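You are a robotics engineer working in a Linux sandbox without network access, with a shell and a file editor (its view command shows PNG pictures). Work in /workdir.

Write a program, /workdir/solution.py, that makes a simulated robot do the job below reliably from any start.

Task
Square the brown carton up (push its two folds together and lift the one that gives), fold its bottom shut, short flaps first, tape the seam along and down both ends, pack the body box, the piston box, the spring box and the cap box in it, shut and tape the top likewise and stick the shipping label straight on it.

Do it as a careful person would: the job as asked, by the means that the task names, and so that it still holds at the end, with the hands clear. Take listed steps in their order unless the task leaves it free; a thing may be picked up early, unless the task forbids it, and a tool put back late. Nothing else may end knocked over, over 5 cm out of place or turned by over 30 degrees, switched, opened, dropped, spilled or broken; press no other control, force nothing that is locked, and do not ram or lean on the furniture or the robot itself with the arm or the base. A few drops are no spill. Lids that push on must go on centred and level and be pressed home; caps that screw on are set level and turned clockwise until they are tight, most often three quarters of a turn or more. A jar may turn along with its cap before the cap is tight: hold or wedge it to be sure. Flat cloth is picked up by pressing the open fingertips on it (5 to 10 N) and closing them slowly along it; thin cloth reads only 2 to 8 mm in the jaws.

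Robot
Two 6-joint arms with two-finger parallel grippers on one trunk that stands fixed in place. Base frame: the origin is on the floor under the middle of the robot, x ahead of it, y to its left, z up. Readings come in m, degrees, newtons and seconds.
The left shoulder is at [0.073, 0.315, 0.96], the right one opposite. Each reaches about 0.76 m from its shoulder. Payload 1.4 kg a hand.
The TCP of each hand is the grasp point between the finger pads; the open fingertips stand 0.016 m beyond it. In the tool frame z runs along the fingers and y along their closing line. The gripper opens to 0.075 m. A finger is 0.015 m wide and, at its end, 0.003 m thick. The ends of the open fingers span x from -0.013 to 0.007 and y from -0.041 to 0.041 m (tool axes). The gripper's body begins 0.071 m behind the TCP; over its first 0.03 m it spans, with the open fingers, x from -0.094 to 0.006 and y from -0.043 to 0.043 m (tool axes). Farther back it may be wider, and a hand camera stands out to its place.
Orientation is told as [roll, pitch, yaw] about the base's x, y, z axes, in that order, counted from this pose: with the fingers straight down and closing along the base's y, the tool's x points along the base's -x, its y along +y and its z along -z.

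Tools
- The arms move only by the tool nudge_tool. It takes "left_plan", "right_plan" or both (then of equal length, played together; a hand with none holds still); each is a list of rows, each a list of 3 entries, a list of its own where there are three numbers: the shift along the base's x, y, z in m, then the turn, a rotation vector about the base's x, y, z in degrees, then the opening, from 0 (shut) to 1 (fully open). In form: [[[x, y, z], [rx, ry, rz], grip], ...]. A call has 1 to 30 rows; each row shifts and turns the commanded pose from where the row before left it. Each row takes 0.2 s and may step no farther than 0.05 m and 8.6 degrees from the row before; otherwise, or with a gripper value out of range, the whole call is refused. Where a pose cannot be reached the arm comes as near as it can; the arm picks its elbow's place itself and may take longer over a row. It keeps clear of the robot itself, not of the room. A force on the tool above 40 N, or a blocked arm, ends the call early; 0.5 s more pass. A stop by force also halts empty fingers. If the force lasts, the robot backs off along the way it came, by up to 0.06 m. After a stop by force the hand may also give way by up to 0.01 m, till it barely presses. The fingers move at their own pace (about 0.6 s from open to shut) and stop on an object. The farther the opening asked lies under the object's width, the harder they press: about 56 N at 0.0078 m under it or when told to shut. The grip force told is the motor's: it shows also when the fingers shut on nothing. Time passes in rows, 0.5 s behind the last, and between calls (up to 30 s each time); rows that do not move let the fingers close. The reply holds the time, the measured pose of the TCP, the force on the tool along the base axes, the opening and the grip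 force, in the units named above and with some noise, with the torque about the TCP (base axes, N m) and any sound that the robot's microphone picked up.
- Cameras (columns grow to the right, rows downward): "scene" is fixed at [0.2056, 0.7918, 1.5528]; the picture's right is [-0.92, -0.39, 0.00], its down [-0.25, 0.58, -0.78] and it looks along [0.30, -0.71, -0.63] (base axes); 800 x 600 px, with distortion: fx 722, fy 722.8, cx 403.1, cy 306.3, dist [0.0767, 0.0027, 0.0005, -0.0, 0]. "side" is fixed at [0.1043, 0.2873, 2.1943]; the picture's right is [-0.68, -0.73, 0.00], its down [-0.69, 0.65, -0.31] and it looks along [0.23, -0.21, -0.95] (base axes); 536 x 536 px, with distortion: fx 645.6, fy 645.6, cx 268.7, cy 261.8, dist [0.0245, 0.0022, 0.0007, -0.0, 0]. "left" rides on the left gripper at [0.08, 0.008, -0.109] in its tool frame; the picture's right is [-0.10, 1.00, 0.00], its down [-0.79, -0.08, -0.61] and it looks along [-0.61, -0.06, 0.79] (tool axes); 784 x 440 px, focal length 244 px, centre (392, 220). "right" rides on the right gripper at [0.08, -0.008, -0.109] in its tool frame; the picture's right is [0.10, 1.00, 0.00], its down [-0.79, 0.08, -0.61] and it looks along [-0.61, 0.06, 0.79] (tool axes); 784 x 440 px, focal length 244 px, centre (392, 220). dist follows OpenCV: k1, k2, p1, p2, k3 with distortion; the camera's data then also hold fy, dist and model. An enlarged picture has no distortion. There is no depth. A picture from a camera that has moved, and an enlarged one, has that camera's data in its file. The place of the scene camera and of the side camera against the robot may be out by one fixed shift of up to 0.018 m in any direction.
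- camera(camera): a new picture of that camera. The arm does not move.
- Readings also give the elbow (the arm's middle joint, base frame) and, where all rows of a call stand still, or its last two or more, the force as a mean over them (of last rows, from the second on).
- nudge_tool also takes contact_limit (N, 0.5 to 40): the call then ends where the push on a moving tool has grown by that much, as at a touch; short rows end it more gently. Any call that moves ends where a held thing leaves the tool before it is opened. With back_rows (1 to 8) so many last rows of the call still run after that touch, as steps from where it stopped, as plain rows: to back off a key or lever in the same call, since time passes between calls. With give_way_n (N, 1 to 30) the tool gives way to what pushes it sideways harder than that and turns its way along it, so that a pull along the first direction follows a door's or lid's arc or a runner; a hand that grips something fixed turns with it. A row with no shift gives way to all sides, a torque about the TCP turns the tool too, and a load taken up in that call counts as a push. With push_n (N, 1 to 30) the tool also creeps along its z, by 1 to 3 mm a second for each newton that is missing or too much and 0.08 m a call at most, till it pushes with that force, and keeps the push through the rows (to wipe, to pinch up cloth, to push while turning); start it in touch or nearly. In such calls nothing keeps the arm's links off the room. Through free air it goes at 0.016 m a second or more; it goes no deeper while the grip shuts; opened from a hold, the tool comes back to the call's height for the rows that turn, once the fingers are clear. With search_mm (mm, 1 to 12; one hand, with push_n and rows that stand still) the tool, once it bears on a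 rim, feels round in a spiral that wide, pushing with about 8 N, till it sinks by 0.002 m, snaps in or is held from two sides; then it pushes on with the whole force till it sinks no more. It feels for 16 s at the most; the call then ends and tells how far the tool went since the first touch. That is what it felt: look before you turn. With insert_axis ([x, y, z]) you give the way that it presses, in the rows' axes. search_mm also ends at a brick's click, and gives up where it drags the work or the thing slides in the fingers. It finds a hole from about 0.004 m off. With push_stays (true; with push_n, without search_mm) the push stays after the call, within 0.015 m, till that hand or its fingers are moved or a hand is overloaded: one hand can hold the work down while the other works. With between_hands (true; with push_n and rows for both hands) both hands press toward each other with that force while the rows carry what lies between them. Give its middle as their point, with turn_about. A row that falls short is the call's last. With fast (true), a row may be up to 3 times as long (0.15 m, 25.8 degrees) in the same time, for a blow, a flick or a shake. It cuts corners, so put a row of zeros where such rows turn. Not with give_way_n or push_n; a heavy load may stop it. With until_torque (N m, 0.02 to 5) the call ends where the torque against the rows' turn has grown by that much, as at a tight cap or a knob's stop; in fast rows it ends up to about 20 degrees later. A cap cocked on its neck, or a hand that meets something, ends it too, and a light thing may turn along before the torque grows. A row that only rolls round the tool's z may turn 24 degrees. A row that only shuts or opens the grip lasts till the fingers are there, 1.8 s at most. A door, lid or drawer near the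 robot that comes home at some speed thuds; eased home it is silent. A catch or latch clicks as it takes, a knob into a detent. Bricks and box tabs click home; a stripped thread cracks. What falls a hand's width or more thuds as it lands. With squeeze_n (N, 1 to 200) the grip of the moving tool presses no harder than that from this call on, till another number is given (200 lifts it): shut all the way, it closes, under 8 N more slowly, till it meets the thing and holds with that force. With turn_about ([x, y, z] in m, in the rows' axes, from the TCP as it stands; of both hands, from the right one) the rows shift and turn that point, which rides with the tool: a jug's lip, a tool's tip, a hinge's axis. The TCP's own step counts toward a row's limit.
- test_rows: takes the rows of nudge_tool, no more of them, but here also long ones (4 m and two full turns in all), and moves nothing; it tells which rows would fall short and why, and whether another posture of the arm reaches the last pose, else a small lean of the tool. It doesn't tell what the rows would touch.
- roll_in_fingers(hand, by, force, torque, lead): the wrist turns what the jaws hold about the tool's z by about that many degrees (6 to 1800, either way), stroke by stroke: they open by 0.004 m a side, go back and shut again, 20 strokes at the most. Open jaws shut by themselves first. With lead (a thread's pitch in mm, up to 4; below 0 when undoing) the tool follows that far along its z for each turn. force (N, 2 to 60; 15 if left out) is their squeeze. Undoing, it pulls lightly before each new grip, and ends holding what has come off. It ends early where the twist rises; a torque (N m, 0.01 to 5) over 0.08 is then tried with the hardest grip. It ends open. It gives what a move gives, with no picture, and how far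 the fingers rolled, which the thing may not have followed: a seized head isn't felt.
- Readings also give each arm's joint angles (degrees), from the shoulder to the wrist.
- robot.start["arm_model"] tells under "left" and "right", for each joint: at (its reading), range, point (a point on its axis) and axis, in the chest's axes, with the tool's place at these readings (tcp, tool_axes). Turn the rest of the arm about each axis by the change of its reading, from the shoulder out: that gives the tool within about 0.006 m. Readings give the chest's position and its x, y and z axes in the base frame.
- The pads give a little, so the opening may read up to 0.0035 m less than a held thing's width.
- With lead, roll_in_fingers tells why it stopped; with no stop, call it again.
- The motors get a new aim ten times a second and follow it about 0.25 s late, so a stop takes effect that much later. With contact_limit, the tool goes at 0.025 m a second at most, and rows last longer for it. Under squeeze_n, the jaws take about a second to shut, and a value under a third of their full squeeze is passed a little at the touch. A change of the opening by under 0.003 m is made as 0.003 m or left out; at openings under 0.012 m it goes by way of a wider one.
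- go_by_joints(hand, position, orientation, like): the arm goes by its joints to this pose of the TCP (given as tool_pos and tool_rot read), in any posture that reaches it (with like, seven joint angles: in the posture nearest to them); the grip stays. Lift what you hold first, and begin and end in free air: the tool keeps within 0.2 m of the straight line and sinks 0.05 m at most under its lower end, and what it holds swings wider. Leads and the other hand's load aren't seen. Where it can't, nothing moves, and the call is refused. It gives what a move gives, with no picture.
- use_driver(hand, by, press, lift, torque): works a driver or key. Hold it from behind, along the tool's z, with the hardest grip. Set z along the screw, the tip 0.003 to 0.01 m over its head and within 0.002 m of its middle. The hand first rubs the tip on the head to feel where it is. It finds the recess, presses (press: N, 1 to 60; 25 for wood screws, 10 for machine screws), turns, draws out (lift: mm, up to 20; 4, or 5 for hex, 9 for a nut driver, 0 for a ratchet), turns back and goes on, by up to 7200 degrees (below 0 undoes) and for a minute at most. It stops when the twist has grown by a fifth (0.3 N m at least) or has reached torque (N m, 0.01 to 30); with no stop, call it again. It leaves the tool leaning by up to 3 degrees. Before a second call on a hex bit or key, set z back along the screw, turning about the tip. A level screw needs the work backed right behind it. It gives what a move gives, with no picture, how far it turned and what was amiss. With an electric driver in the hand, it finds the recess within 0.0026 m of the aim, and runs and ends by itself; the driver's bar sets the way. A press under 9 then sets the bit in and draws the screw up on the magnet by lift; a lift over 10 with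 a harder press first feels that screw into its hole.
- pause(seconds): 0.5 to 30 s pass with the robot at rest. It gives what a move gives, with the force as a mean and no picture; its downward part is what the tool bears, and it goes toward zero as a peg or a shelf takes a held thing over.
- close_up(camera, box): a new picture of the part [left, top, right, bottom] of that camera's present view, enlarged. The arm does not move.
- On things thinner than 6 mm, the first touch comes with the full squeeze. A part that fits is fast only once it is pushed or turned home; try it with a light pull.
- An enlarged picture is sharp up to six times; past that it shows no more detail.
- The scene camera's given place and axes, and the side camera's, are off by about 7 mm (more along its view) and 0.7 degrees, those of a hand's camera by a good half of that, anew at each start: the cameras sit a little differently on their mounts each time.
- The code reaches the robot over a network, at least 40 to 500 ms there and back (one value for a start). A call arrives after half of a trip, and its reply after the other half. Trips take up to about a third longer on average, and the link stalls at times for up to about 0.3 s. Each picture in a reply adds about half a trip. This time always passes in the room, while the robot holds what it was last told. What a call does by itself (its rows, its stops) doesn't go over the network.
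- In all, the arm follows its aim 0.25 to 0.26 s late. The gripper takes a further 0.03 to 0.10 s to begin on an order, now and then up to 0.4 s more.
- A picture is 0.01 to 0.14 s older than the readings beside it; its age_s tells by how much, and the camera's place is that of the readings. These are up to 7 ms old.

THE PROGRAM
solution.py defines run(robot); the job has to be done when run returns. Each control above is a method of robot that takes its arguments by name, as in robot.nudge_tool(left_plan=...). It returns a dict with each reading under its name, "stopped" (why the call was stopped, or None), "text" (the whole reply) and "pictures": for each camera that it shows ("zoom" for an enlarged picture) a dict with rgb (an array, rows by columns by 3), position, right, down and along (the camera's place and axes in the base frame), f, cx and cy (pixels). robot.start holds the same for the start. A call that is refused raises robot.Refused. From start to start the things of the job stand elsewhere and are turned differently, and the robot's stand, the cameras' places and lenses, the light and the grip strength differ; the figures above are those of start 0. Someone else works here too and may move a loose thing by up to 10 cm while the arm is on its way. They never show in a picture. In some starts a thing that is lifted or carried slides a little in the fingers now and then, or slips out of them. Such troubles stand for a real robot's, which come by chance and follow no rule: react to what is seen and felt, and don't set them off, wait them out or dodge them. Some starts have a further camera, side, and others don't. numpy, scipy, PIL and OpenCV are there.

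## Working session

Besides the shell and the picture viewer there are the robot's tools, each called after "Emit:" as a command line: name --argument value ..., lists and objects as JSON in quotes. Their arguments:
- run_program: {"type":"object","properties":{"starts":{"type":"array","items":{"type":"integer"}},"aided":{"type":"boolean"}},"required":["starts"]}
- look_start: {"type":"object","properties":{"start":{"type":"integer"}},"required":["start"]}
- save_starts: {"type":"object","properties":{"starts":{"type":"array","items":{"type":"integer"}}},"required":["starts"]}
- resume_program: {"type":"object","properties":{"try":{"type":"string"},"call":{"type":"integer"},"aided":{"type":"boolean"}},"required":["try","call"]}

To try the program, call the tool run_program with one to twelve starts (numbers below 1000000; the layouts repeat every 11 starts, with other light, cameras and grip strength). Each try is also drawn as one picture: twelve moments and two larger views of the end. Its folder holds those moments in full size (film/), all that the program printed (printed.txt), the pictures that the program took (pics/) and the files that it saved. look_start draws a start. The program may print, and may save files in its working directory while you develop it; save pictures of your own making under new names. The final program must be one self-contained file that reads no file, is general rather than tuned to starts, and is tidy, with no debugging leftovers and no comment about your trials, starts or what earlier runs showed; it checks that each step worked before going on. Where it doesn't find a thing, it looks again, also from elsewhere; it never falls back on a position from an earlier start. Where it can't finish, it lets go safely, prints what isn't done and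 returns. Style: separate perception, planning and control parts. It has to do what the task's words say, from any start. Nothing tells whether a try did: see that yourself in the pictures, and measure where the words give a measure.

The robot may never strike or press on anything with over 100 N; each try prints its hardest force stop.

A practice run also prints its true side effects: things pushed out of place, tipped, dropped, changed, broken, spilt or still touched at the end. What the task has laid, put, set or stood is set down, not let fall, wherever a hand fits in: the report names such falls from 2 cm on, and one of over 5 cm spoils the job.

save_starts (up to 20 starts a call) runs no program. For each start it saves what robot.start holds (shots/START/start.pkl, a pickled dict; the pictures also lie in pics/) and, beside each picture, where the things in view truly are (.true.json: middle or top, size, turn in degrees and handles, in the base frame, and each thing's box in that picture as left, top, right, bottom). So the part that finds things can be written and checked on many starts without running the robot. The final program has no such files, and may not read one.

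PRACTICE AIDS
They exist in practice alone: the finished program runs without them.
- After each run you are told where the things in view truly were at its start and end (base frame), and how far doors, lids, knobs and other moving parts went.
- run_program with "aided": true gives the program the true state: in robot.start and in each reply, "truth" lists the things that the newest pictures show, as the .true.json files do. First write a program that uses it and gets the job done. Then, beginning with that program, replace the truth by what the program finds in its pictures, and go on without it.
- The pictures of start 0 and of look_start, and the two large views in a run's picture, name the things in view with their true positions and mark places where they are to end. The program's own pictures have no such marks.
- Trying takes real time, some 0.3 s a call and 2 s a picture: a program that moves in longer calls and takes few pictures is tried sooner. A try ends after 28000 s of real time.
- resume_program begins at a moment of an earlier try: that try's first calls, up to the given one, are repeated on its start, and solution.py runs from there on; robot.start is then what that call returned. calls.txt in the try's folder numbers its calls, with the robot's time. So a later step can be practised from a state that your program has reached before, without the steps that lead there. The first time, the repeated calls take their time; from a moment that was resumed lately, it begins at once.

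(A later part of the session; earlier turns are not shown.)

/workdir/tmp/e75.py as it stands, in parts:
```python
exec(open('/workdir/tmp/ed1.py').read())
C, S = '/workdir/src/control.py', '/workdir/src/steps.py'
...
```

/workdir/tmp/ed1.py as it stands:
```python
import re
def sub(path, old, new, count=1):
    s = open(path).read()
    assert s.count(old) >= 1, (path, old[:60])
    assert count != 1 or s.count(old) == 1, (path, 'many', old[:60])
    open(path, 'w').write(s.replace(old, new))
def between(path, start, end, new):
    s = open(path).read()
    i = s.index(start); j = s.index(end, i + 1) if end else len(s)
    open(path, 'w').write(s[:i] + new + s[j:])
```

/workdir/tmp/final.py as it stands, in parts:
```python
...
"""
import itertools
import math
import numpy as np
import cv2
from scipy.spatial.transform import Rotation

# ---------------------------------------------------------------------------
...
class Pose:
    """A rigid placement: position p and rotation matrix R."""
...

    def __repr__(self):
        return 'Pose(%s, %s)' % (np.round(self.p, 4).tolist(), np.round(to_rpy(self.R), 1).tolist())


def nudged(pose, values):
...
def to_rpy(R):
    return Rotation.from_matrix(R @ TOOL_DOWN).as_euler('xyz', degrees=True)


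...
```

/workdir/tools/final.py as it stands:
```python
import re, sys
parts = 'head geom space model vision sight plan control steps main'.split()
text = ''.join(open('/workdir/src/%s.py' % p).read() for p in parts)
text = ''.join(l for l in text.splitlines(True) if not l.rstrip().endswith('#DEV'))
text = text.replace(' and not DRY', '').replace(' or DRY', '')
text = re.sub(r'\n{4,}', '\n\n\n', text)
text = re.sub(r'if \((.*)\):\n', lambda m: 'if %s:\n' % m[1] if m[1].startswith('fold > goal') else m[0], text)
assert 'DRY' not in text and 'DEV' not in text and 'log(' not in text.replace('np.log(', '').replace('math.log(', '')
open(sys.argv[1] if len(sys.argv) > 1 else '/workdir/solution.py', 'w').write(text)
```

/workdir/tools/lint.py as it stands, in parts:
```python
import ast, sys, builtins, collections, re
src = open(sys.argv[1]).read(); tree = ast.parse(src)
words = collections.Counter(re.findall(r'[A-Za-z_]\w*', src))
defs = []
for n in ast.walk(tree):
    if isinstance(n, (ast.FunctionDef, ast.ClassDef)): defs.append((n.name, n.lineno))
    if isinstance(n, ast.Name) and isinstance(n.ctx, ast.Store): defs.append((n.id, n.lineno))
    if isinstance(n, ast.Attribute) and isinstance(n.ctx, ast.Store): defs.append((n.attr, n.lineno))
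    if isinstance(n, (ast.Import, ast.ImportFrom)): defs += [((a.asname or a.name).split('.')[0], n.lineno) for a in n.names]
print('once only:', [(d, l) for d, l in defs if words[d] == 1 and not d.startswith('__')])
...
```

```bash
cd /workdir && python3 - <<'E'
exec(open('/workdir/tmp/ed1.py').read())
sub('/workdir/src/geom.py', """
    def __repr__(self):
        return 'Pose(%s, %s)' % (np.round(self.p, 4).tolist(), np.round(to_rpy(self.R), 1).tolist())
""", """  #DEV
    def __repr__(self):  #DEV
        return 'Pose(%s, %s)' % (np.round(self.p, 4).tolist(), np.round(to_rpy(self.R), 1).tolist())  #DEV
""")
sub('/workdir/src/geom.py', "import itertools\nimport math\nimport numpy as np\nimport cv2\n", "import itertools\nimport math\n\nimport cv2\nimport numpy as np\n")
sub('/workdir/tools/final.py', "assert 'DRY' not in text", '''import ast
lines = text.splitlines(True)
for f in ast.walk(ast.parse(text)):
    if isinstance(f, ast.FunctionDef):
        names = [n for n in ast.walk(f) if isinstance(n, ast.Name) and n.id == 'mark']
        if names and not any(isinstance(n.ctx, ast.Load) for n in names):
            for n in names: lines[n.lineno - 1] = lines[n.lineno - 1].replace(', mark = ', ', _ = ')
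text = ''.join(lines)
assert 'DRY' not in text''')
E
python3 tools/final.py tmp/final.py && python3 tools/lint.py tmp/final.py; sed -n '556,1020p' tmp/final.py | head -c 29500
```

```text
once only: []
unused in stages 1640 {'last'}
unused in contact 1647 {'fold'}
undefined: set()
attrs stored only: set()
longest [(165, 2846), (164, 1352), (163, 2941), (161, 917), (160, 2857), (160, 1791), (160, 1687), (159, 1517)] over 150: 16

class View:
    """A picture, with the place and axes (right, down, along) of its camera and the spheres of the arms that hide parts of it."""

    def __init__(self, camera, picture, spheres, white=None):
        self.camera, self.spheres = camera, spheres
        self.pose = self.given = picture_pose(picture)
        self.focus = vec(picture['f'], picture.get('fy', picture['f']))
        self.centre = vec(picture['cx'], picture['cy'])
        self.bend = (list(picture.get('dist', ())) + [0.0] * 2)[:2]
        self.rgb, self.size = np.array(picture['rgb'], np.uint8), vec(*picture['rgb'].shape[1::-1])
        self.white = self._white(self._tint()[::4, ::4].reshape(-1, 3)) if white is None else white
        self._shares = {}

    def _tint(self):
        logs = np.log(cv2.GaussianBlur(self.rgb.astype(np.float32), (0, 0), 0.6) + 6)
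        return np.dstack([logs[..., 0] - logs[..., 1], logs[..., 1] - logs[..., 2], logs.mean(axis=2)])

    @staticmethod
    def _white(tints):
        """The tint of the plain, light surfaces that fill much of any picture."""
        light = tints[tints[:, 2] > np.percentile(tints[:, 2], 40)]
        white = np.zeros(3)
        for limit in (0.3, 0.2, 0.12):
            near = light[np.hypot(*(light[:, :2] - white[:2]).T) < limit]
            white = np.median(near, axis=0) if len(near) > 20 else white
        return white

    def _share(self, colour):
        """How much each pixel is of this colour, or how light it is, from 0 to 255."""
        if colour not in self._shares:
            a, b, light = np.moveaxis(self._tint() - self.white.astype(np.float32), 2, 0)
            strength = np.hypot(a, b)
            if colour == 'light':
                share = ramp(light + 0.8, 2.5)
            elif colour == 'dark':
                share = ramp(-0.55 - light, 0.7) * ramp(0.27 - strength, 0.1)
            elif colour == 'white':
                share = ramp(light + 0.5, 1.0) * ramp(0.19 - strength, 0.15)
            else:
                hue, spread, weakest = COLOURS[colour]
                off = np.abs(wrap(np.degrees(np.arctan2(b, a)) - hue))
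                share = ramp(spread - off, 8) * ramp(strength - weakest, 0.7 * weakest)
            self._shares[colour] = np.round(255 * share).astype(np.uint8)
        return self._shares[colour]

    def depth(self, points):
        return (points - self.pose.p) @ self.pose.R[:, 2]

    def project(self, points, pose=None):
        pose = pose or self.pose
        local = (np.atleast_2d(points) - pose.p) @ pose.R
        flat = local[:, :2] / np.maximum(local[:, 2:], 0.01)
        if self.bend[0]:
            square = np.minimum((flat ** 2).sum(axis=1, keepdims=True), 2)
            flat = flat * (1 + self.bend[0] * square + self.bend[1] * square ** 2)
        return self.centre + self.focus * flat

    def rays(self, pixels):
        bent = flat = (np.atleast_2d(pixels) - self.centre) / self.focus
        for _ in range(4 if self.bend[0] else 0):
            square = np.minimum((flat ** 2).sum(axis=1, keepdims=True), 2)
            flat = bent / (1 + self.bend[0] * square + self.bend[1] * square ** 2)
        rays = np.column_stack([flat, np.ones(len(flat))]) @ self.pose.R.T
        return rays / np.linalg.norm(rays, axis=1, keepdims=True)

    def share(self, colour, pixels):
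        """How much the picture is of this colour at these places (rows by columns by 2), from 0 to 1; not a number beyond its border."""
        shares = cv2.remap(self._share(colour), pixels.astype(np.float32), None, cv2.INTER_LINEAR) / 255
        return np.where(np.all((pixels >= 0) & (pixels <= self.size - 1), axis=2), shares, np.nan)

    def shows(self, points, boxes):
        """Which of the points are in the picture, with none of the blocks and no arm in front of them."""
        pixels, eye = self.project(points), self.pose.p
        shown = (self.depth(points) > 0.03) & np.all((pixels > 2) & (pixels < self.size - 3), axis=1)
        distance = np.linalg.norm(points[shown] - eye, axis=1)
        rays = (points[shown] - eye) / distance[:, None]
        middles, radii = self.spheres[:, :3] - eye, self.spheres[:, 3] + 0.004
        square = (middles ** 2).sum(axis=1)
        along = rays @ middles.T
        nearest = np.clip(along, 0, distance[:, None])
        hidden = (square - nearest * (2 * along - nearest) < radii ** 2) & (square > (radii + 0.016) ** 2)
        shown[shown] = ~hidden.any(axis=1) & (hits(boxes, eye, rays).min(axis=0) > distance - 0.003)
        return shown


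def hits(boxes, eye, rays):
    """How far each ray goes till it meets each block (blocks by rays); infinite where it misses."""
    axes = np.array([box.frame.R for box in boxes])
    halves = np.array([box.half for box in boxes])[:, None]
    start = (eye - np.array([box.frame.p for box in boxes]))[:, None] @ axes
    slope = rays @ axes + 1e-12
    a, b = (-halves - start) / slope, (halves - start) / slope
    near, far = np.minimum(a, b).max(axis=2), np.maximum(a, b).min(axis=2)
    return np.where((near <= far) & (far > 0), near, np.inf)


def rims(box, eye, spacing):
    """Points along the edges that outline a block from the eye, with their directions, in the block's axes."""
    local = (eye - box.frame.p) @ box.frame.R
    points, directions = [np.zeros((0, 3))], [np.zeros((0, 3))]
    for k in range(3):
        i, j = (k + 1) % 3, (k + 2) % 3
        n = int(2 * box.half[k] / spacing)
        for si, sj in itertools.product((-1, 1), repeat=2):
            if n and (si * local[i] > box.half[i]) != (sj * local[j] > box.half[j]):
                row = np.zeros((n, 3))
                row[:, i], row[:, j], row[:, k] = si * box.half[i], sj * box.half[j], ((np.arange(n) + 0.5) * 2 / n - 1) * box.half[k]
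                points.append(row)
                directions.append(np.tile(np.eye(3)[k], (n, 1)))
    return np.vstack(points), np.vstack(directions)


def frames_of(parts):
    return np.array([box.frame.R for box, _ in parts]), np.array([box.frame.p for box, _ in parts])


class Matches:
    """Points on the outlines of parts (blocks with their colours), each with the place where a view shows that outline.

    The other parts only hide them, or lie behind them in the same colour."""

    STEPS, DEPTH = 5, 3

    def __init__(self, view, parts, others, reach, spacing=0.008):
        boxes, eye = [box for box, _ in parts + others], view.pose.p
        colours = np.array([colour or '' for _, colour in parts + others])
        found = [(i, *rims(box, eye, spacing)) for i, (box, colour) in enumerate(parts) if colour]
        self.view, self.index = view, np.concatenate([np.full(len(local), i) for i, local, _ in found])
        self.local = np.vstack([local for _, local, _ in found])
        axes, middles = frames_of(parts)
        points = self.points(axes, middles)
        ahead = points + 1e-3 * np.einsum('nij,nj->ni', axes[self.index], np.vstack([along for _, _, along in found]))
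        pixels = view.project(points)
        normals = (view.project(ahead) - pixels) @ [[0, 1], [-1, 0]]
        normals /= np.linalg.norm(normals, axis=1, keepdims=True) + 1e-12
        normals *= np.where(((pixels - view.project(middles)[self.index]) * normals).sum(axis=1) < 0, -1, 1)[:, None]
        grain = np.maximum(view.depth(points), 0.03) / view.focus[0]
        keep = view.shows(points, boxes)
        for beyond in (1.5, 4.0):
            behind = hits(boxes, eye, view.rays((pixels + beyond * normals)[keep]))
            keep[keep] = np.isinf(behind.min(axis=0)) | (colours[behind.argmin(axis=0)] != colours[self.index[keep]])
        self.expected = self.index[keep]
        shift, quality = np.zeros(len(points)), np.zeros(len(points))
        for colour in set(colours[self.expected]):
            chosen = keep & (colours[self.index] == colour)
            shift[chosen], quality[chosen] = self._search(colour, pixels[chosen], normals[chosen], reach / grain[chosen])
        keep &= quality > 0.35
        noise = 0.6 + (0.001 if view.camera in SIDE else 0.0004) / grain
        self.index, self.local, self.slopes = self.index[keep], self.local[keep], (normals / noise[:, None])[keep]
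        self.targets = (pixels + shift[:, None] * normals)[keep]

    def points(self, axes, middles):
        return np.einsum('nij,nj->ni', axes[self.index], self.local) + middles[self.index]

    def _search(self, colour, pixels, normals, reach):
        """Where along each normal the colour ends, and how clearly."""
        pace = np.maximum(reach / self.STEPS, 0.8)
        steps = np.arange(-self.STEPS - self.DEPTH, self.STEPS + self.DEPTH + 1)
        profile = self.view.share(colour, pixels[:, None] + steps[:, None] * (pace[:, None] * normals)[:, None])
        kernel = np.r_[np.ones(self.DEPTH), 0, -np.ones(self.DEPTH)] / self.DEPTH
        drop = np.nan_to_num(np.lib.stride_tricks.sliding_window_view(profile, len(kernel), axis=1) @ kernel)
        top = (drop * (1 - 0.4 * np.abs(steps[self.DEPTH:-self.DEPTH]) / self.STEPS)).argmax(axis=1)
        between = (steps[1:] + steps[:-1]) / 2
        falls = np.maximum(np.nan_to_num(-np.diff(profile, axis=1)), 0) ** 2 * (np.abs(between - (top - self.STEPS)[:, None]) < 2)
        return pace * (falls @ between) / (falls.sum(axis=1) + 1e-9), drop[np.arange(len(top)), top]

    def misses(self, frames, pose=None):
        """How far the outlines lie from the places found, with the parts in these frames, in units of the usual error."""
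        return ((self.view.project(self.points(*frames), pose) - self.targets) * self.slopes).sum(axis=1)


def solve(misses, start, spread, scale, rounds=3):
    """Robust least squares: values that make the misses small, drawn weakly toward zero, and how unsure each of them stays."""
    values = np.array(start, float)
    for _ in range(rounds):
        now = misses(values)
        slope = np.array([(misses(values + 1e-3 * step) - now) / 1e-3 for step in np.diag(spread)])
        weighted = slope / (scale ** 2 + now ** 2) / 6
        doubt = np.linalg.inv(weighted @ slope.T + np.eye(len(values)))
        values = values - spread * (doubt @ (weighted @ now + values / spread))
    return values, spread * np.sqrt(np.diag(doubt))


def fit(views, shape, spread, others, reaches):
    """The values for which the parts `shape(values)` fit the views, how unsure they are, and the share of the outline that is seen there."""
    values = np.zeros(len(spread))
    for reach in reaches:
        parts = shape(values)
        matches = [Matches(view, parts, others, reach) for view in views]

        def misses(trial):
            frames = frames_of(shape(trial))
            return np.concatenate([match.misses(frames) for match in matches])

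        values, doubt = solve(misses, values, np.array(spread, float), max(1.0, reach / 0.005))
    return values, doubt, (np.abs(misses(values)) < 2).sum() / (sum(len(match.expected) for match in matches) + 5)


CELL = 0.005
BENCH_X, BENCH_Y = np.arange(0.1, 0.9, CELL), np.arange(-0.75, 0.75, CELL)


def bench_map(views, colour, height, boxes):
    """For each spot at this height over the bench, how much the views speak for (up to 0.5) or against this colour there."""
    points = np.stack(np.meshgrid(BENCH_X, BENCH_Y, [height], indexing='ij'), axis=-1).reshape(-1, 3)
    shape = len(BENCH_X), len(BENCH_Y)
    total, count = np.zeros(shape), np.full(shape, 0.15)
    for view in views:
        sight = view.pose.p - points
        weight = (view.shows(points, boxes) * (sight[:, 2] / np.linalg.norm(sight, axis=1)) ** 2).reshape(shape)
        total += weight * np.nan_to_num(view.share(colour, view.project(points).reshape(*shape, 2)) - 0.5)
        count += weight
    return total / count


def search(views, parts, boxes, near, radius):
    """Where on the bench the parts, given about the base's z axis, are seen best: a shift with a turn, and a mark up to 1."""
    size = math.ceil(max(np.hypot(*box.corners()[:, :2].T).max() for box, _ in parts) / CELL) + 5
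    colours = sorted({colour for _, colour in parts if colour})
    maps = [bench_map(views, colour, np.mean([box.corners()[:, 2].max() for box, own in parts if own == colour]), boxes) for colour in colours]
    allowed = np.hypot(BENCH_X[:, None] - near[0], BENCH_Y - near[1]) < radius
    options = []
    for yaw in range(0, 360, 10):
        paint, score = np.zeros((2 * size + 1,) * 2, np.uint8), 0.0
        for box, colour in parts:
            if colour:
                corners = np.round(16 * (size + (box.corners() @ rot(Z, yaw).T)[:, 1::-1] / CELL)).astype(np.int32)
                cv2.fillConvexPoly(paint, cv2.convexHull(corners), colours.index(colour) + 1, shift=4)
        for k, evidence in enumerate(maps):
            inside = paint == k + 1
            ring = cv2.dilate(inside.astype(np.uint8), np.ones((9, 9))) - inside
            score = score + cv2.filter2D(evidence, -1, inside / inside.sum() - ring / ring.sum(), borderType=cv2.BORDER_CONSTANT)
        i, j = np.unravel_index(np.where(allowed, score, -1).argmax(), score.shape)
        options.append((Pose((BENCH_X[i], BENCH_Y[j], 0), rot(Z, yaw)), score[i, j] / len(maps)))
    return max(options, key=lambda option: option[1])


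# ---------------------------------------------------------------------------
# Perception: the cameras and where things are
# ---------------------------------------------------------------------------

ROBOT_LOOKS = [(Box(Pose((0.02, 0, 0.897)), (0.11, 0.44, 0.028)), 'dark'), (Box(Pose((-0.02, 0, 1.4)), (0.04, 0.04, 0.5)), 'dark')]
FIXED_ERROR, MOUNT_ERROR = [0.01, 0.01, 0.015] + [0.6] * 3, [0.003, 0.003, 0.005] + [0.3] * 3
ARM_ERROR = [0.5, 0.4, 0.4, 2.0, 1.6, 2.4, 0.008, 0.003, 0.002]
ROUGH, FINE = (0.04, 0.025, 0.015), (0.015, 0.008, 0.004, 0.004)


class Cameras:
    """Takes views, and works out how far the cameras and the arms' joints are from what is told of them."""

    def __init__(self, arms):
        pictures = arms.robot.start['pictures']
        self.fixed = [name for name in ('side', 'scene') if name in pictures]
        self.mount = {hand: arms.pose(hand).inv() * picture_pose(pictures[hand]) for hand in SIDE}
        self.error = {name: np.zeros(6) for name in self.fixed + list(SIDE)}
        self.white = {}

    def take(self, arms, name):
        view = View(name, arms.picture(name), np.vstack([arms.spheres(hand) for hand in SIDE]), self.white.get(name))
        self.white[name] = view.white
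        view.pose = self.place(view, self.error, arms.offset)
        return view

    def place(self, view, error, offset):
        name, pose = view.camera, view.given
        if name in SIDE:
            pose = forward(name, true_joints(name, pose * self.mount[name].inv(), offset[name])) * self.mount[name]
        return pose * Pose(error[name][:3], from_rotvec(error[name][3:]))

    def align(self, arms, world, views, reaches):
        """Make all views agree with each other, by the errors of the cameras and joints and the places of the things."""
        things, names = world.things(), list(self.error)
        spread = np.concatenate([MOUNT_ERROR if name in SIDE else FIXED_ERROR for name in names] + 2 * [ARM_ERROR] + len(things) * [(0.03, 0.03, 15)])
        values = np.concatenate([*self.error.values(), *arms.offset.values(), np.zeros(3 * len(things))])

        def state(trial):
            errors, offsets, moves = np.split(trial, [6 * len(names), -3 * len(things)])
            poses = {name: slid(things[name], *move) for name, move in zip(things, moves.reshape(-1, 3))}
            return dict(zip(names, errors.reshape(-1, 6))), dict(zip(SIDE, offsets.reshape(2, -1))), poses

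        def parts(poses):
            return [part for name, pose in poses.items() for part in world.looks(name, pose)]

        def misses(trial):
            error, offset, poses = state(trial)
            frames = frames_of(parts(poses))
            return np.concatenate([match.misses(frames, self.place(match.view, error, offset)) for match in matches])

        for reach in reaches:
            shown = parts(state(values)[2])
            matches = [Matches(view, shown, ROBOT_LOOKS, reach) for view in views]
            values, _ = solve(misses, values, spread, max(1.0, reach / 0.005), 2)
            self.error, arms.offset, poses = state(values)
            for view in views:
                view.pose = self.place(view, self.error, arms.offset)
        for name, pose in poses.items():
            world.note(name, pose)
        return (np.abs(misses(values)) < 2).sum() / (sum(len(match.expected) for match in matches) + 5)


class Eyes:
    """Keeps the world's things where the cameras see them."""

    LEAST_MARK = {'carton': 0.3, 'gun': 0.25, 'label': 0.25, **dict.fromkeys(GOODS, 0.2), 'tray': 0.1}
    LEAST_SUPPORT, GOOD_SUPPORT = {'gun': 0.35}, 0.65
    TRUST = 0.03  # by how much another state has to fit better than the expected one

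    def __init__(self, arms, world):
        self.arms, self.world, self.cameras = arms, world, Cameras(arms)
        self.support = 0.0  # the share of the outline that showed of the thing followed last

    def take(self, *names):
        return [self.cameras.take(self.arms, name) for name in names]

    def look(self, name):
        """New views of a thing: from the fixed cameras, and from each hand that bears nothing and faces it."""
        arms, names = self.arms, list(self.cameras.fixed)
        corners = np.vstack([box.corners() for box, _ in self.world.looks(name, self.world.things()[name])])
        for hand in SIDE:
            right, down, along = ((arms.pose(hand) * self.cameras.mount[hand]).inv() * corners).T
            facing = (np.abs(right) < 1.55 * along) & (down > -0.88 * along) & (down < 0.3 * along) & (along < 0.7)
            if facing.mean() > 0.3 and hand in arms.idle():
                names.append(hand)
        return self.take(*names)

    def others(self, name):
        return ROBOT_LOOKS + [part for other, pose in self.world.things().items() if other != name for part in self.world.looks(other, pose)]

    def discover(self, views):
        """Search the whole bench for the things as they lie before the job. Gives the names of those that do not show."""
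        world = self.world
        for name in self.LEAST_MARK:
            if name in world.things() or (name == 'tray' and len(world.goods) < len(GOODS)):
                continue
            lying = Pose((-WIDTH / 2 if name == 'carton' else 0, 0, TABLE_Z + HEIGHTS[name]))
            near, radius = (np.mean([pose.p for pose in world.goods.values()], axis=0), 0.05) if name == 'tray' else ((0.5, 0), 0.8)
            place, mark = search(views, world.looks(name, lying), [box for box, _ in self.others(name)], near, radius)
            if mark > self.LEAST_MARK[name]:
                world.note(name, place * lying)
                if name == 'carton':
                    self.cameras.align(self.arms, world, views, ROUGH + FINE[1:2])
        return [name for name in self.LEAST_MARK if name not in world.things()]

    def calibrate(self, views):
        """Make many views agree, and read off them what only shows then. Tells whether they do agree."""
        world = self.world
        self.cameras.align(self.arms, world, views, ROUGH + FINE[:2])
        boxes = [box for box, _ in self.others('carton')]
        turned = world.carton * Pose((WIDTH, 0, 0), rot(Z, 180))
        world.carton = max(world.carton, turned, key=lambda pose: self._slit(views, pose, boxes))
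        support = self.cameras.align(self.arms, world, views, FINE)
        white = bench_map(views, 'white', TABLE_Z, boxes + world.carton_boxes())[:, np.abs(BENCH_Y - world.tray.p[1] + 0.3) < 0.4]
        rise = np.convolve(white.mean(axis=1), [1, 1, 1, 0, -1, -1, -1], 'same')
        world.edge = BENCH_X[np.where((BENCH_X > 0.19) & (BENCH_X < world.tray.p[0] - TRAY_HALF[1]), rise, -1).argmax()] + 0.008
        world.gun_home = world.gun
        return support > 0.65

    @staticmethod
    def _slit(views, blank, boxes):
        """How dark a line shows where the upper flaps of a blank in this pose would part."""
        points = blank * np.array([(WIDTH - LENGTH / 2 + x, end * y, 0.011) for x in (-0.012, 0, 0.012) for end in (1, -1) for y in np.linspace(0.06, 0.115, 6)])
        dips = [0.0]
        for view in views:
            left, line, right = view.share('light', view.project(points)[None]).reshape(3, -1)
            dips += list(((left + right) / 2 - line)[view.shows(points, boxes).reshape(3, -1).all(axis=0)])
        return np.mean(dips)

    def _fit(self, name, views, pose, opening, flaps, reaches):
        """A thing's pose, and the carton's opening and flaps, fitted from these; with the share of the outline that shows there."""
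        def state(values):
            if len(values) == 3:
                return slid(pose, *values), opening, flaps
            return slid(pose, *values[:3]), opening + values[3], {key: flaps.get(key, 0.0) + more for key, more in zip(FLAPS, values[4:])}

        spread = [0.03, 0.03, 15]
        if name == 'carton' and opening > 5:
            spread += [self.world.slack()] + [3 if abs(wrap(flaps.get(key, 0), 90)) < 15 else 10 for key in FLAPS]
        values, doubt, support = fit(views, lambda values: looks(name, *state(values)), spread, self.others(name), reaches)
        return support * min(1.0, 0.004 / doubt[:2].max()), *state(values)

    def _guesses(self, name, views, pose, opening, flaps):
        """Poses to fit a thing from that is not where it was: the same way up, wherever its colours show nearby."""
        corners = np.vstack([box.corners() for box, _ in looks(name, pose, opening, flaps)])
        middle = Pose((*(corners.min(axis=0) + corners.max(axis=0))[:2] / 2, 0), rot(Z, heading(pose.R[:, np.abs(pose.R[2]).argmin()])))
        parts = looks(name, middle.inv() * pose, opening, flaps)
        if name == 'carton':
            half = np.abs(middle.inv() * corners).max(axis=0)
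            parts = [(Box(Pose((0, 0, (half[2] + TABLE_Z) / 2)), (*half[:2], 0)), 'brown')]
        place, _ = search(views, parts, [box for box, _ in self.others(name)], middle.p, 0.25)
        turn = heading(place.R[:, 0]) - heading(middle.R[:, 0])
        turns = [0, wrap(turn, 180) if name == 'carton' or name in GOODS else turn]
        return [Pose(place.p, rot(Z, turn) @ middle.R) * middle.inv() * pose for turn in turns]

    def follow(self, name, *states, views=None):
        """See where a thing is now. For the carton, further (pose, opening, flaps) that it may have can be given. Tells whether it showed."""
        world, views = self.world, views or self.look(name)
        states = [(world.things()[name], world.opening, world.flaps), *states]
        fits = [self._fit(name, views, *state, FINE) for state in states]
        if max(found[0] for found in fits) < self.GOOD_SUPPORT:
            for pose, *shape in states:
                fits += [self._fit(name, views, guess, *shape, ROUGH + FINE[1:]) for guess in [pose] + self._guesses(name, views, pose, *shape)]
        self.support, pose, opening, flaps = max(fits, key=lambda found: found[0] + self.TRUST * (found is fits[0]))
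        if self.support < self.LEAST_SUPPORT.get(name, 0.5):
            return False
        world.note(name, pose)
        world.opening, world.flaps = opening, flaps
        return True

    def review(self, names, views):
        """Follow these things in these views. Tells whether one of them has been moved."""
        before = self.world.things()
        for name in names:
            self.follow(name, views=views)
        return any(before[name].gap(self.world.things()[name])[0] > 0.015 for name in names)

    def on_feeder(self):
        """Whether the label still shows on its feeder."""
        points = self.world.label * np.array([(x, y, 0) for x in np.linspace(-0.025, 0.025, 4) for y in np.linspace(0, 0.045, 4)])
        boxes = [box for box, _ in self.others('label')]
        white = np.concatenate([view.share('white', view.project(points)[None])[0][view.shows(points, boxes)] for view in self.look('label')])
        return len(white) > 4 and white.mean() > 0.4

    def laid_label(self, place):
        """The pose of the label near this place on the carton, or None if it does not show there."""
        def shape(values):
            return [(Box(slid(place, *values), LABEL_HALF), 'white')]

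        values, _, support = fit(self.look('carton'), shape, [0.03, 0.03, 15], ROBOT_LOOKS, ROUGH[1:] + FINE[1:])
        return slid(place, *values) if support > 0.35 else None

    def patch(self, hand, name, place):
        """Which spots of a hand's picture, round about the box that it holds at this place, have that box's colour."""
        view = self.cameras.take(self.arms, hand)
        corners = view.project(Box(self.arms.pose(hand) * place, GOODS_HALF + 0.012).corners())
        grid = np.meshgrid(*np.linspace(corners.min(axis=0), corners.max(axis=0), 48).T)
        return view.share(GOODS[name], np.dstack(grid)) > 0.5


# ---------------------------------------------------------------------------
# Planning: where the hands go for each step
# ---------------------------------------------------------------------------

NATURAL = [(-15, 80), (-55, 55), (-110, 110)]


def natural(hand, point, lean, swing, roll):
    """Tool axes at a place: leaning out along the arm, swung to its left, and rolled."""
    return rot(Z, heading(point - arm_base(hand))) @ rot(Y, -lean) @ rot(X, swing) @ TOOL_DOWN @ rot(Z, roll)


REST = {hand: Pose((0.3, 0.36 * side, 1.03), aim(-15 * side, 30)) for hand, side in SIDE.items()}
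LOOKOUTS = [REST] + [{**REST, hand: Pose((0.33, 0.08 * side, 1.05), aim(-25 * side, 25))} for hand, side in SIDE.items()]
UNKNOWN_ROOM = Room(TRUNK + [Box(Pose((0.6, 0, TABLE_Z)), (0.4, 1.0, 0.12))])


def touching(point, axes, tip=FINGERTIP):
    """The tool's pose with these axes that brings a point of the tool to a place."""
    return Pose(point - axes @ tip, axes)


def pressing(point, axes, way, opening=0.0):
    """The tool's pose with these axes whose fingertips touch a face at this point, going this way into it."""
    local = way @ axes
    corner = vec(0.0005 + 0.0065 * math.tanh(8 * local[0]), 0.003 * math.tanh(8 * local[1]), 0)
```

```bash
cd /workdir && python3 tools/final.py && python3 -m py_compile solution.py && cp solution.py old/final_075.py
```

```text
(no output)
```

Emit:
run_program --starts '[66,67,68,69,70,71,72,73,74,75,76,77]'

```text
start 66: the program ran to its end; ended at 1598 s after 991 calls; force stops 1, the hardest at 40 N; side effects: none; picture: runs/075_start66/film.png
truly, at the start (base frame, m): brown carton middle [0.534, 0.087, 0.742], turned -106.0 degrees; body box middle [0.487, 0.387, 0.762], turned -88.0 degrees; brown carton inside top [0.494, 0.098, 0.818], turned -106.0 degrees; piston box middle [0.487, 0.299, 0.762], turned -93.0 degrees; spring box middle [0.609, 0.387, 0.762], turned -91.0 degrees; cap box middle [0.609, 0.299, 0.762], turned -87.0 degrees; shipping label middle [0.503, -0.382, 0.815], turned -115.0 degrees; brown carton back bottom flap middle [0.41, -0.034, 0.751], turned to 0.0 degrees (shut 90.0, open 0.0); brown carton right bottom flap middle [0.406, -0.064, 0.744], turned to -0.0 degrees (shut 90.0, open 0.0); brown carton back wall middle [0.494, -0.057, 0.751], turned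 to 178.0 degrees (shut 90.0, open 0.0); brown carton front bottom flap middle [0.451, 0.11, 0.742], turned to 0.0 degrees (shut 90.0, open 0.0); brown carton left bottom flap middle [0.463, 0.138, 0.748], turned to 0.0 degrees (shut 90.0, open 0.0); brown carton back top flap middle [0.577, -0.081, 0.751], turned to 0.0 degrees (shut 90.0, open 0.0); brown carton left wall middle [0.542, 0.116, 0.748], turned to 2.0 degrees (shut 90.0, open 0.0); brown carton front top flap middle [0.617, 0.063, 0.742], turned to 0.0 degrees (shut 90.0, open 0.0); brown carton left top flap middle [0.622, 0.093, 0.748], turned to 0.0 degrees (shut 90.0, open 0.0)
truly, at the end (base frame, m): brown carton middle [0.567, -0.038, 0.79], turned 179.0 degrees; shipping label middle [0.57, 0.07, 0.84], turned -91.0 degrees; label feeder middle [0.526, -0.393, 0.777], turned -115.0 degrees; grey goods tray middle [0.548, 0.343, 0.745], turned -90.0 degrees; brown carton right top flap middle [0.499, 0.04, 0.834], turned to 89.7 degrees (shut 90.0, open 0.0); brown carton right wall middle [0.461, 0.041, 0.79], turned to 89.6 degrees (shut 90.0, open 0.0); brown carton back top flap middle [0.568, 0.078, 0.838], turned to 89.9 degrees (shut 90.0, open 0.0); brown carton back wall middle [0.568, 0.116, 0.79], turned to 90.4 degrees (shut 90.0, open 0.0); red tape gun middle [0.605, -0.218, 0.769], turned 0.0 degrees
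truly, parts that move: brown carton back bottom flap turns from 90 (shut) to 0 (open) degrees: 0 at the start, -4.6 to 90.3 on the way, 89.9 at the end; brown carton right bottom flap turns from 90 (shut) to 0 (open) degrees: -0 at the start, -0 to 141.4 on the way, 89.7 at the end; brown carton back wall turns from 90 (shut) to 0 (open) degrees: 178 at the start, 45 to 178 on the way, 90.4 at the end; brown carton front bottom flap turns from 90 (shut) to 0 (open) degrees: 0 at the start, -2.3 to 90.3 on the way, 89.9 at the end; brown carton left bottom flap turns from 90 (shut) to 0 (open) degrees: 0 at the start, 0 to 144.8 on the way, 89.7 at the end; brown carton back top flap turns from 90 (shut) to 0 (open) degrees: 0 at the start, -4 to 90.3 on the way, 89.9 at the end; brown carton left wall turns from 90 (shut) to 0 (open) degrees: 2 at the start, 2 to 135 on the way, 89.6 at the end; brown carton front top flap turns from 90 (shut) to 0 (open) degrees: 0 at the start, -0.7 to 90.3 on the way, 90 at the end
Trying again: an arm was stopped
The carton is packed, taped and labelled.

start 67: the program ran to its end; ended at 1627 s after 918 calls; force stops 0; side effects: none; picture: runs/075_start67/film.png
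truly, at the start (base frame, m): brown carton middle [0.421, 0.009, 0.742], turned -69.0 degrees; body box middle [0.393, 0.293, 0.762], turned -88.0 degrees; brown carton inside top [0.382, -0.007, 0.818], turned -69.0 degrees; piston box middle [0.393, 0.205, 0.762], turned -93.0 degrees; spring box middle [0.515, 0.292, 0.762], turned -91.0 degrees; cap box middle [0.515, 0.204, 0.762], turned -87.0 degrees; shipping label middle [0.381, -0.491, 0.815], turned -101.0 degrees; brown carton front bottom flap middle [0.341, -0.023, 0.742], turned to 0.0 degrees (shut 90.0, open 0.0); brown carton left bottom flap middle [0.333, 0.006, 0.748], turned to 0.0 degrees (shut 90.0, open 0.0); brown carton back bottom flap middle [0.396, -0.163, 0.751], turned to 0.0 degrees (shut 90.0, open 0.0); brown carton left wall middle [0.41, 0.037, 0.748], turned to 2.0 degrees (shut 90.0, open 0.0); brown carton back wall middle [0.476, -0.131, 0.751], turned to 178.0 degrees (shut 90.0, open 0.0); brown carton left top flap middle [0.487, 0.067, 0.748], turned to 0.0 degrees (shut 90.0, open 0.0); brown carton front top flap middle [0.501, 0.04, 0.742], turned to 0.0 degrees (shut 90.0, open 0.0); brown carton back top flap middle [0.556, -0.099, 0.751], turned to 0.0 degrees (shut 90.0, open 0.0); brown carton right top flap middle [0.564, -0.129, 0.744], turned to -0.0 degrees (shut 90.0, open 0.0)
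truly, at the end (base frame, m): brown carton middle [0.547, -0.107, 0.79], turned -164.0 degrees; shipping label middle [0.516, -0.004, 0.84], turned -75.0 degrees; label feeder middle [0.406, -0.496, 0.777], turned -101.0 degrees; red tape gun middle [0.476, -0.3, 0.769], turned -1.0 degrees; grey goods tray middle [0.454, 0.248, 0.745], turned -90.0 degrees; brown carton right top flap middle [0.46, -0.051, 0.834], turned to 89.7 degrees (shut 90.0, open 0.0); brown carton right wall middle [0.423, -0.062, 0.79], turned to 89.9 degrees (shut 90.0, open 0.0); brown carton front top flap middle [0.537, -0.07, 0.838], turned to 90.0 degrees (shut 90.0, open 0.0); brown carton back wall middle [0.505, 0.041, 0.79], turned to 90.1 degrees (shut 90.0, open 0.0)
truly, parts that move: brown carton front bottom flap turns from 90 (shut) to 0 (open) degrees: 0 at the start, -2.4 to 90.3 on the way, 89.9 at the end; brown carton left bottom flap turns from 90 (shut) to 0 (open) degrees: 0 at the start, 0 to 139.1 on the way, 89.7 at the end; brown carton back bottom flap turns from 90 (shut) to 0 (open) degrees: 0 at the start, -6.1 to 90.3 on the way, 89.9 at the end; brown carton left wall turns from 90 (shut) to 0 (open) degrees: 2 at the start, 2 to 135 on the way, 89.9 at the end; brown carton back wall turns from 90 (shut) to 0 (open) degrees: 178 at the start, 45 to 178 on the way, 90.1 at the end; brown carton left top flap turns from 90 (shut) to 0 (open) degrees: 0 at the start, -4.8 to 133.1 on the way, 89.7 at the end; brown carton front top flap turns from 90 (shut) to 0 (open) degrees: 0 at the start, -1.2 to 90.3 on the way, 90 at the end; brown carton back top flap turns from 90 (shut) to 0 (open) degrees: 0 at the start, -0.6 to 90.3 on the way, 89.9 at the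 end
The carton is packed, taped and labelled.

start 68: the program ran to its end; ended at 1494 s after 936 calls; force stops 0; side effects: none; picture: runs/075_start68/film.png
truly, at the start (base frame, m): brown carton middle [0.398, 0.115, 0.742], turned -84.0 degrees; body box middle [0.329, 0.384, 0.762], turned -89.0 degrees; brown carton inside top [0.356, 0.111, 0.818], turned -84.0 degrees; piston box middle [0.328, 0.296, 0.762], turned -94.0 degrees; spring box middle [0.451, 0.382, 0.762], turned -92.0 degrees; cap box middle [0.45, 0.294, 0.762], turned -88.0 degrees; shipping label middle [0.331, -0.387, 0.815], turned -80.0 degrees; brown carton back bottom flap middle [0.328, -0.043, 0.751], turned to 0.0 degrees (shut 90.0, open 0.0); grey goods tray middle [0.39, 0.339, 0.745], turned -91.0 degrees; brown carton back wall middle [0.414, -0.034, 0.751], turned to 178.0 degrees (shut 90.0, open 0.0); brown carton front bottom flap middle [0.312, 0.106, 0.742], turned to 0.0 degrees (shut 90.0, open 0.0); brown carton left bottom flap middle [0.313, 0.137, 0.748], turned to 0.0 degrees (shut 90.0, open 0.0); brown carton left wall middle [0.395, 0.145, 0.748], turned to 2.0 degrees (shut 90.0, open 0.0); brown carton back top flap middle [0.499, -0.024, 0.751], turned to 0.0 degrees (shut 90.0, open 0.0); brown carton left top flap middle [0.477, 0.154, 0.748], turned to 0.0 degrees (shut 90.0, open 0.0); red tape gun middle [0.423, -0.217, 0.769], turned 1.0 degrees
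truly, at the end (base frame, m): brown carton middle [0.478, -0.072, 0.79], turned -165.0 degrees; shipping label middle [0.458, -0.028, 0.84], turned -75.0 degrees; label feeder middle [0.357, -0.382, 0.777], turned -80.0 degrees; grey goods tray middle [0.39, 0.339, 0.745], turned -91.0 degrees; red tape gun middle [0.417, -0.215, 0.769], turned 1.0 degrees; brown carton back wall middle [0.438, 0.076, 0.79], turned to 90.4 degrees (shut 90.0, open 0.0); brown carton back top flap middle [0.448, 0.039, 0.838], turned to 89.8 degrees (shut 90.0, open 0.0); blue t-shirt middle [0.602, -0.469, 0.78], its own corners (two of the hem, then the upper outer ends) [[0.647, -0.528, 0.745], [0.598, -0.492, 0.745], [0.609, -0.37, 0.745], [0.685, -0.507, 0.745]], the middle of its top edge [0.595, -0.444, 0.801], 17% lying open; brown carton right top flap middle [0.392, -0.015, 0.834], turned to 89.7 degrees (shut 90.0, open 0.0); brown carton front top flap middle [0.468, -0.035, 0.838], turned to 90.0 degrees (shut 90.0, open 0.0); brown carton right wall middle [0.355, -0.025, 0.79], turned to 89.6 degrees (shut 90.0, open 0.0); shirt basket middle [0.6, -0.465, 0.765], turned -90.0 degrees; brown carton left top flap middle [0.525, 0.019, 0.834], turned to 89.7 degrees (shut 90.0, open 0.0)
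truly, parts that move: brown carton back bottom flap turns from 90 (shut) to 0 (open) degrees: 0 at the start, -6.7 to 90.3 on the way, 89.9 at the end; brown carton back wall turns from 90 (shut) to 0 (open) degrees: 178 at the start, 45 to 178 on the way, 90.4 at the end; brown carton front bottom flap turns from 90 (shut) to 0 (open) degrees: 0 at the start, -2.3 to 90.3 on the way, 89.9 at the end; brown carton left bottom flap turns from 90 (shut) to 0 (open) degrees: 0 at the start, 0 to 144.5 on the way, 89.7 at the end; brown carton left wall turns from 90 (shut) to 0 (open) degrees: 2 at the start, 2 to 135 on the way, 89.6 at the end; brown carton back top flap turns from 90 (shut) to 0 (open) degrees: 0 at the start, -1 to 90.3 on the way, 89.8 at the end; brown carton left top flap turns from 90 (shut) to 0 (open) degrees: 0 at the start, -5.2 to 133.1 on the way, 89.7 at the end; brown carton front top flap turns from 90 (shut) to 0 (open) degrees: 0 at the start, -0.5 to 90.3 on the way, 90 at the end
Trying again: an arm was stopped
The carton is packed, taped and labelled.

start 69: the program ran to its end; ended at 1666 s after 1002 calls; force stops 0; side effects: none; picture: runs/075_start69/film.png
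truly, at the start (base frame, m): brown carton middle [0.42, 0.167, 0.742], turned -78.0 degrees; body box middle [0.387, 0.437, 0.762], turned -88.0 degrees; brown carton inside top [0.379, 0.158, 0.818], turned -78.0 degrees; piston box middle [0.387, 0.349, 0.762], turned -93.0 degrees; spring box middle [0.509, 0.437, 0.762], turned -91.0 degrees; cap box middle [0.509, 0.349, 0.762], turned -87.0 degrees; shipping label middle [0.422, -0.337, 0.815], turned -97.0 degrees; brown carton back bottom flap middle [0.367, 0.002, 0.751], turned to 0.0 degrees (shut 90.0, open 0.0); brown carton front bottom flap middle [0.336, 0.149, 0.742], turned to 0.0 degrees (shut 90.0, open 0.0); brown carton left bottom flap middle [0.333, 0.179, 0.748], turned to 0.0 degrees (shut 90.0, open 0.0); brown carton back wall middle [0.451, 0.02, 0.751], turned to 178.0 degrees (shut 90.0, open 0.0); brown carton left wall middle [0.414, 0.196, 0.748], turned to 2.0 degrees (shut 90.0, open 0.0); brown carton back top flap middle [0.536, 0.038, 0.751], turned to 0.0 degrees (shut 90.0, open 0.0); red tape gun middle [0.461, -0.164, 0.769], turned -3.0 degrees; brown carton front top flap middle [0.504, 0.185, 0.742], turned to 0.0 degrees (shut 90.0, open 0.0); brown carton left top flap middle [0.494, 0.213, 0.748], turned to 0.0 degrees (shut 90.0, open 0.0)
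truly, at the end (base frame, m): brown carton middle [0.518, -0.033, 0.79], turned -180.0 degrees; shipping label middle [0.518, 0.073, 0.84], turned -90.0 degrees; label feeder middle [0.448, -0.34, 0.777], turned -98.0 degrees; grey goods tray middle [0.448, 0.393, 0.745], turned -90.0 degrees; red tape gun middle [0.458, -0.169, 0.769], turned -3.0 degrees; brown carton right top flap middle [0.448, 0.043, 0.834], turned to 89.7 degrees (shut 90.0, open 0.0); brown carton back top flap middle [0.516, 0.082, 0.838], turned to 89.7 degrees (shut 90.0, open 0.0); brown carton back wall middle [0.516, 0.12, 0.79], turned to 90.5 degrees (shut 90.0, open 0.0); brown carton right wall middle [0.41, 0.043, 0.79], turned to 89.5 degrees (shut 90.0, open 0.0); blue t-shirt middle [0.652, -0.419, 0.78], its own corners (two of the hem, then the upper outer ends) [[0.696, -0.478, 0.745], [0.648, -0.442, 0.745], [0.659, -0.32, 0.745], [0.735, -0.458, 0.745]], the middle of its top edge [0.645, -0.394, 0.801], 17% lying open
truly, parts that move: brown carton back bottom flap turns from 90 (shut) to 0 (open) degrees: 0 at the start, -6.4 to 90.3 on the way, 89.9 at the end; brown carton front bottom flap turns from 90 (shut) to 0 (open) degrees: 0 at the start, -2.4 to 90.4 on the way, 89.9 at the end; brown carton left bottom flap turns from 90 (shut) to 0 (open) degrees: 0 at the start, 0 to 141.7 on the way, 89.7 at the end; brown carton back wall turns from 90 (shut) to 0 (open) degrees: 178 at the start, 45 to 178 on the way, 90.5 at the end; brown carton left wall turns from 90 (shut) to 0 (open) degrees: 2 at the start, 2 to 135 on the way, 89.5 at the end; brown carton back top flap turns from 90 (shut) to 0 (open) degrees: 0 at the start, -1.2 to 90.3 on the way, 89.7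 at the end; brown carton front top flap turns from 90 (shut) to 0 (open) degrees: 0 at the start, -1.5 to 90.3 on the way, 90.1 at the end; brown carton left top flap turns from 90 (shut) to 0 (open) degrees: 0 at the start, -5.1 to 131.4 on the way, 89.7 at the end
Trying again: an arm was stopped
Trying again: an arm was stopped
Trying again: an arm was stopped
The carton is packed, taped and labelled.

start 70: the program ran to its end; ended at 1508 s after 932 calls; force stops 1, the hardest at 40 N; side effects: none; picture: runs/075_start70/film.png
truly, at the start (base frame, m): brown carton middle [0.458, 0.032, 0.742], turned 19.0 degrees; body box middle [0.388, 0.326, 0.762], turned -83.0 degrees; brown carton inside top [0.471, -0.009, 0.819], turned 19.0 degrees; piston box middle [0.396, 0.238, 0.762], turned -88.0 degrees; spring box middle [0.51, 0.336, 0.762], turned -86.0 degrees; cap box middle [0.517, 0.249, 0.762], turned -82.0 degrees; shipping label middle [0.423, -0.428, 0.815], turned -103.0 degrees; brown carton left bottom flap middle [0.456, -0.056, 0.748], turned to 0.0 degrees (shut 90.0, open 0.0); brown carton left wall middle [0.429, 0.022, 0.749], turned to 2.0 degrees (shut 90.0, open 0.0); brown carton front bottom flap middle [0.486, -0.05, 0.742], turned to 0.3 degrees (shut 90.0, open 0.0); brown carton left top flap middle [0.402, 0.1, 0.749], turned to 0.0 degrees (shut 90.0, open 0.0); red tape gun middle [0.472, -0.261, 0.769], turned 6.0 degrees; grey goods tray middle [0.453, 0.287, 0.745], turned -85.0 degrees; brown carton front top flap middle [0.43, 0.113, 0.743], turned to 0.0 degrees (shut 90.0, open 0.0); brown carton back top flap middle [0.571, 0.162, 0.752], turned to -0.4 degrees (shut 90.0, open 0.0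); brown carton back bottom flap middle [0.627, -0.001, 0.751], turned to 0.0 degrees (shut 90.0, open 0.0)
truly, at the end (base frame, m): brown carton middle [0.527, -0.11, 0.79], turned 170.0 degrees; shipping label middle [0.548, -0.008, 0.84], turned -100.0 degrees; label feeder middle [0.449, -0.433, 0.777], turned -103.0 degrees; grey goods tray middle [0.453, 0.288, 0.745], turned -85.0 degrees; red tape gun middle [0.472, -0.263, 0.769], turned 6.0 degrees; brown carton front top flap middle [0.533, -0.073, 0.838], turned to 90.0 degrees (shut 90.0, open 0.0); brown carton right top flap middle [0.473, -0.022, 0.834], turned to 89.7 degrees (shut 90.0, open 0.0); brown carton right wall middle [0.435, -0.015, 0.79], turned to 89.8 degrees (shut 90.0, open 0.0)
truly, parts that move: brown carton left bottom flap turns from 90 (shut) to 0 (open) degrees: 0 at the start, 0 to 145 on the way, 89.7 at the end; brown carton left wall turns from 90 (shut) to 0 (open) degrees: 2 at the start, 2 to 135 on the way, 89.8 at the end; brown carton front bottom flap turns from 90 (shut) to 0 (open) degrees: 0.3 at the start, -2.5 to 90.3 on the way, 89.9 at the end; brown carton left top flap turns from 90 (shut) to 0 (open) degrees: 0 at the start, -4.9 to 133.1 on the way, 89.7 at the end; brown carton front top flap turns from 90 (shut) to 0 (open) degrees: 0 at the start, -1.1 to 90.3 on the way, 90 at the end; brown carton back top flap turns from 90 (shut) to 0 (open) degrees: -0.4 at the start, -1.5 to 90.3 on the way, 90 at the end; brown carton back bottom flap turns from 90 (shut) to 0 (open) degrees: 0 at the start, -7.7 to 90.3 on the way, 89.9 at the end; brown carton right top flap turns from 90 (shut) to 0 (open) degrees: -0 at the start, -0 to 133.1 on the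 way, 89.7 at the end
Trying again: an arm was stopped
The carton is packed, taped and labelled.

start 71: the program ran to its end; ended at 1062 s after 621 calls; force stops 0; side effects: none; picture: runs/075_start71/film.png
truly, at the start (base frame, m): brown carton middle [0.545, 0.173, 0.742], turned -88.0 degrees; body box middle [0.437, 0.437, 0.762], turned -88.0 degrees; brown carton inside top [0.503, 0.172, 0.818], turned -88.0 degrees; piston box middle [0.437, 0.349, 0.762], turned -93.0 degrees; spring box middle [0.559, 0.437, 0.762], turned -91.0 degrees; cap box middle [0.559, 0.349, 0.762], turned -87.0 degrees; shipping label middle [0.433, -0.351, 0.815], turned -106.0 degrees; brown carton back bottom flap middle [0.464, 0.021, 0.751], turned to 0.0 degrees (shut 90.0, open 0.0); brown carton right bottom flap middle [0.468, -0.009, 0.744], turned to -0.0 degrees (shut 90.0, open 0.0); brown carton left bottom flap middle [0.462, 0.201, 0.748], turned to 0.0 degrees (shut 90.0, open 0.0); grey goods tray middle [0.498, 0.393, 0.745], turned -90.0 degrees; brown carton front bottom flap middle [0.459, 0.171, 0.742], turned to 0.0 degrees (shut 90.0, open 0.0); brown carton back wall middle [0.55, 0.023, 0.751], turned to 178.0 degrees (shut 90.0, open 0.0); brown carton left wall middle [0.544, 0.203, 0.748], turned to 2.0 degrees (shut 90.0, open 0.0); red tape gun middle [0.538, -0.175, 0.769], turned -2.0 degrees; brown carton left top flap middle [0.627, 0.206, 0.748], turned to 0.0 degrees (shut 90.0, open 0.0)
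truly, at the end (base frame, m): brown carton middle [0.467, -0.033, 0.864], turned -17.0 degrees; body box middle [0.437, 0.437, 0.762], turned -88.0 degrees; brown carton inside top [0.49, 0.04, 0.906], turned -17.0 degrees; piston box middle [0.437, 0.349, 0.762], turned -93.0 degrees; spring box middle [0.559, 0.437, 0.762], turned -91.0 degrees; cap box middle [0.559, 0.349, 0.762], turned -87.0 degrees; shipping label middle [0.433, -0.351, 0.815], turned -106.0 degrees; label feeder middle [0.458, -0.358, 0.777], turned -106.0 degrees; brown carton left wall middle [0.39, 0.072, 0.864], turned to 88.6 degrees (shut 90.0, open 0.0); brown carton left bottom flap middle [0.426, 0.06, 0.909], turned to 88.2 degrees (shut 90.0, open 0.0); grey goods tray middle [0.498, 0.393, 0.745], turned -90.0 degrees; brown carton back bottom flap middle [0.507, 0.084, 0.935], turned to 53.0 degrees (shut 90.0, open 0.0); brown carton back wall middle [0.516, 0.113, 0.863], turned to 91.4 degrees (shut 90.0, open 0.0); brown carton left top flap middle [0.391, 0.071, 0.781], turned to 1.3 degrees (shut 90.0, open 0.0); brown carton front bottom flap middle [0.476, -0.004, 0.935], turned to 53.1 degrees (shut 90.0, open 0.0); brown carton back top flap middle [0.515, 0.108, 0.778], turned to 7.9 degrees (shut 90.0, open 0.0)
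truly, parts that move: brown carton back bottom flap turns from 90 (shut) to 0 (open) degrees: 0 at the start, -6.7 to 90.3 on the way, 53 at the end; brown carton right bottom flap turns from 90 (shut) to 0 (open) degrees: -0 at the start, -0 to 138 on the way, 88.2 at the end; brown carton left bottom flap turns from 90 (shut) to 0 (open) degrees: 0 at the start, 0 to 146.7 on the way, 88.2 at the end; brown carton front bottom flap turns from 90 (shut) to 0 (open) degrees: 0 at the start, -2.3 to 90.3 on the way, 53.1 at the end; brown carton back wall turns from 90 (shut) to 0 (open) degrees: 178 at the start, 45 to 178 on the way, 91.4 at the end; brown carton left wall turns from 90 (shut) to 0 (open) degrees: 2 at the start, 2 to 135 on the way, 88.6 at the end; brown carton left top flap turns from 90 (shut) to 0 (open) degrees: 0 at the start, 0 to 2.1 on the way, 1.3 at the end; brown carton front top flap turns from 90 (shut) to 0 (open) degrees: 0 at the start, -19.9 to 2.2 on the way, -7.1 at the end
Trying again: the carton does not stay square
Trying again: an arm was stopped on its way
Trying again: there is no free way for the arms
Trying again: there is no free way for the arms
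Cannot go on: an arm was stopped on its way
Not done: shutting and taping the bottom; turning the carton over; packing the boxes; shutting and taping the top; sticking the label on; putting the tape gun back; taking the hands away

start 72: the program ran to its end; ended at 867 s after 488 calls; force stops 0; side effects: none; picture: runs/075_start72/film.png
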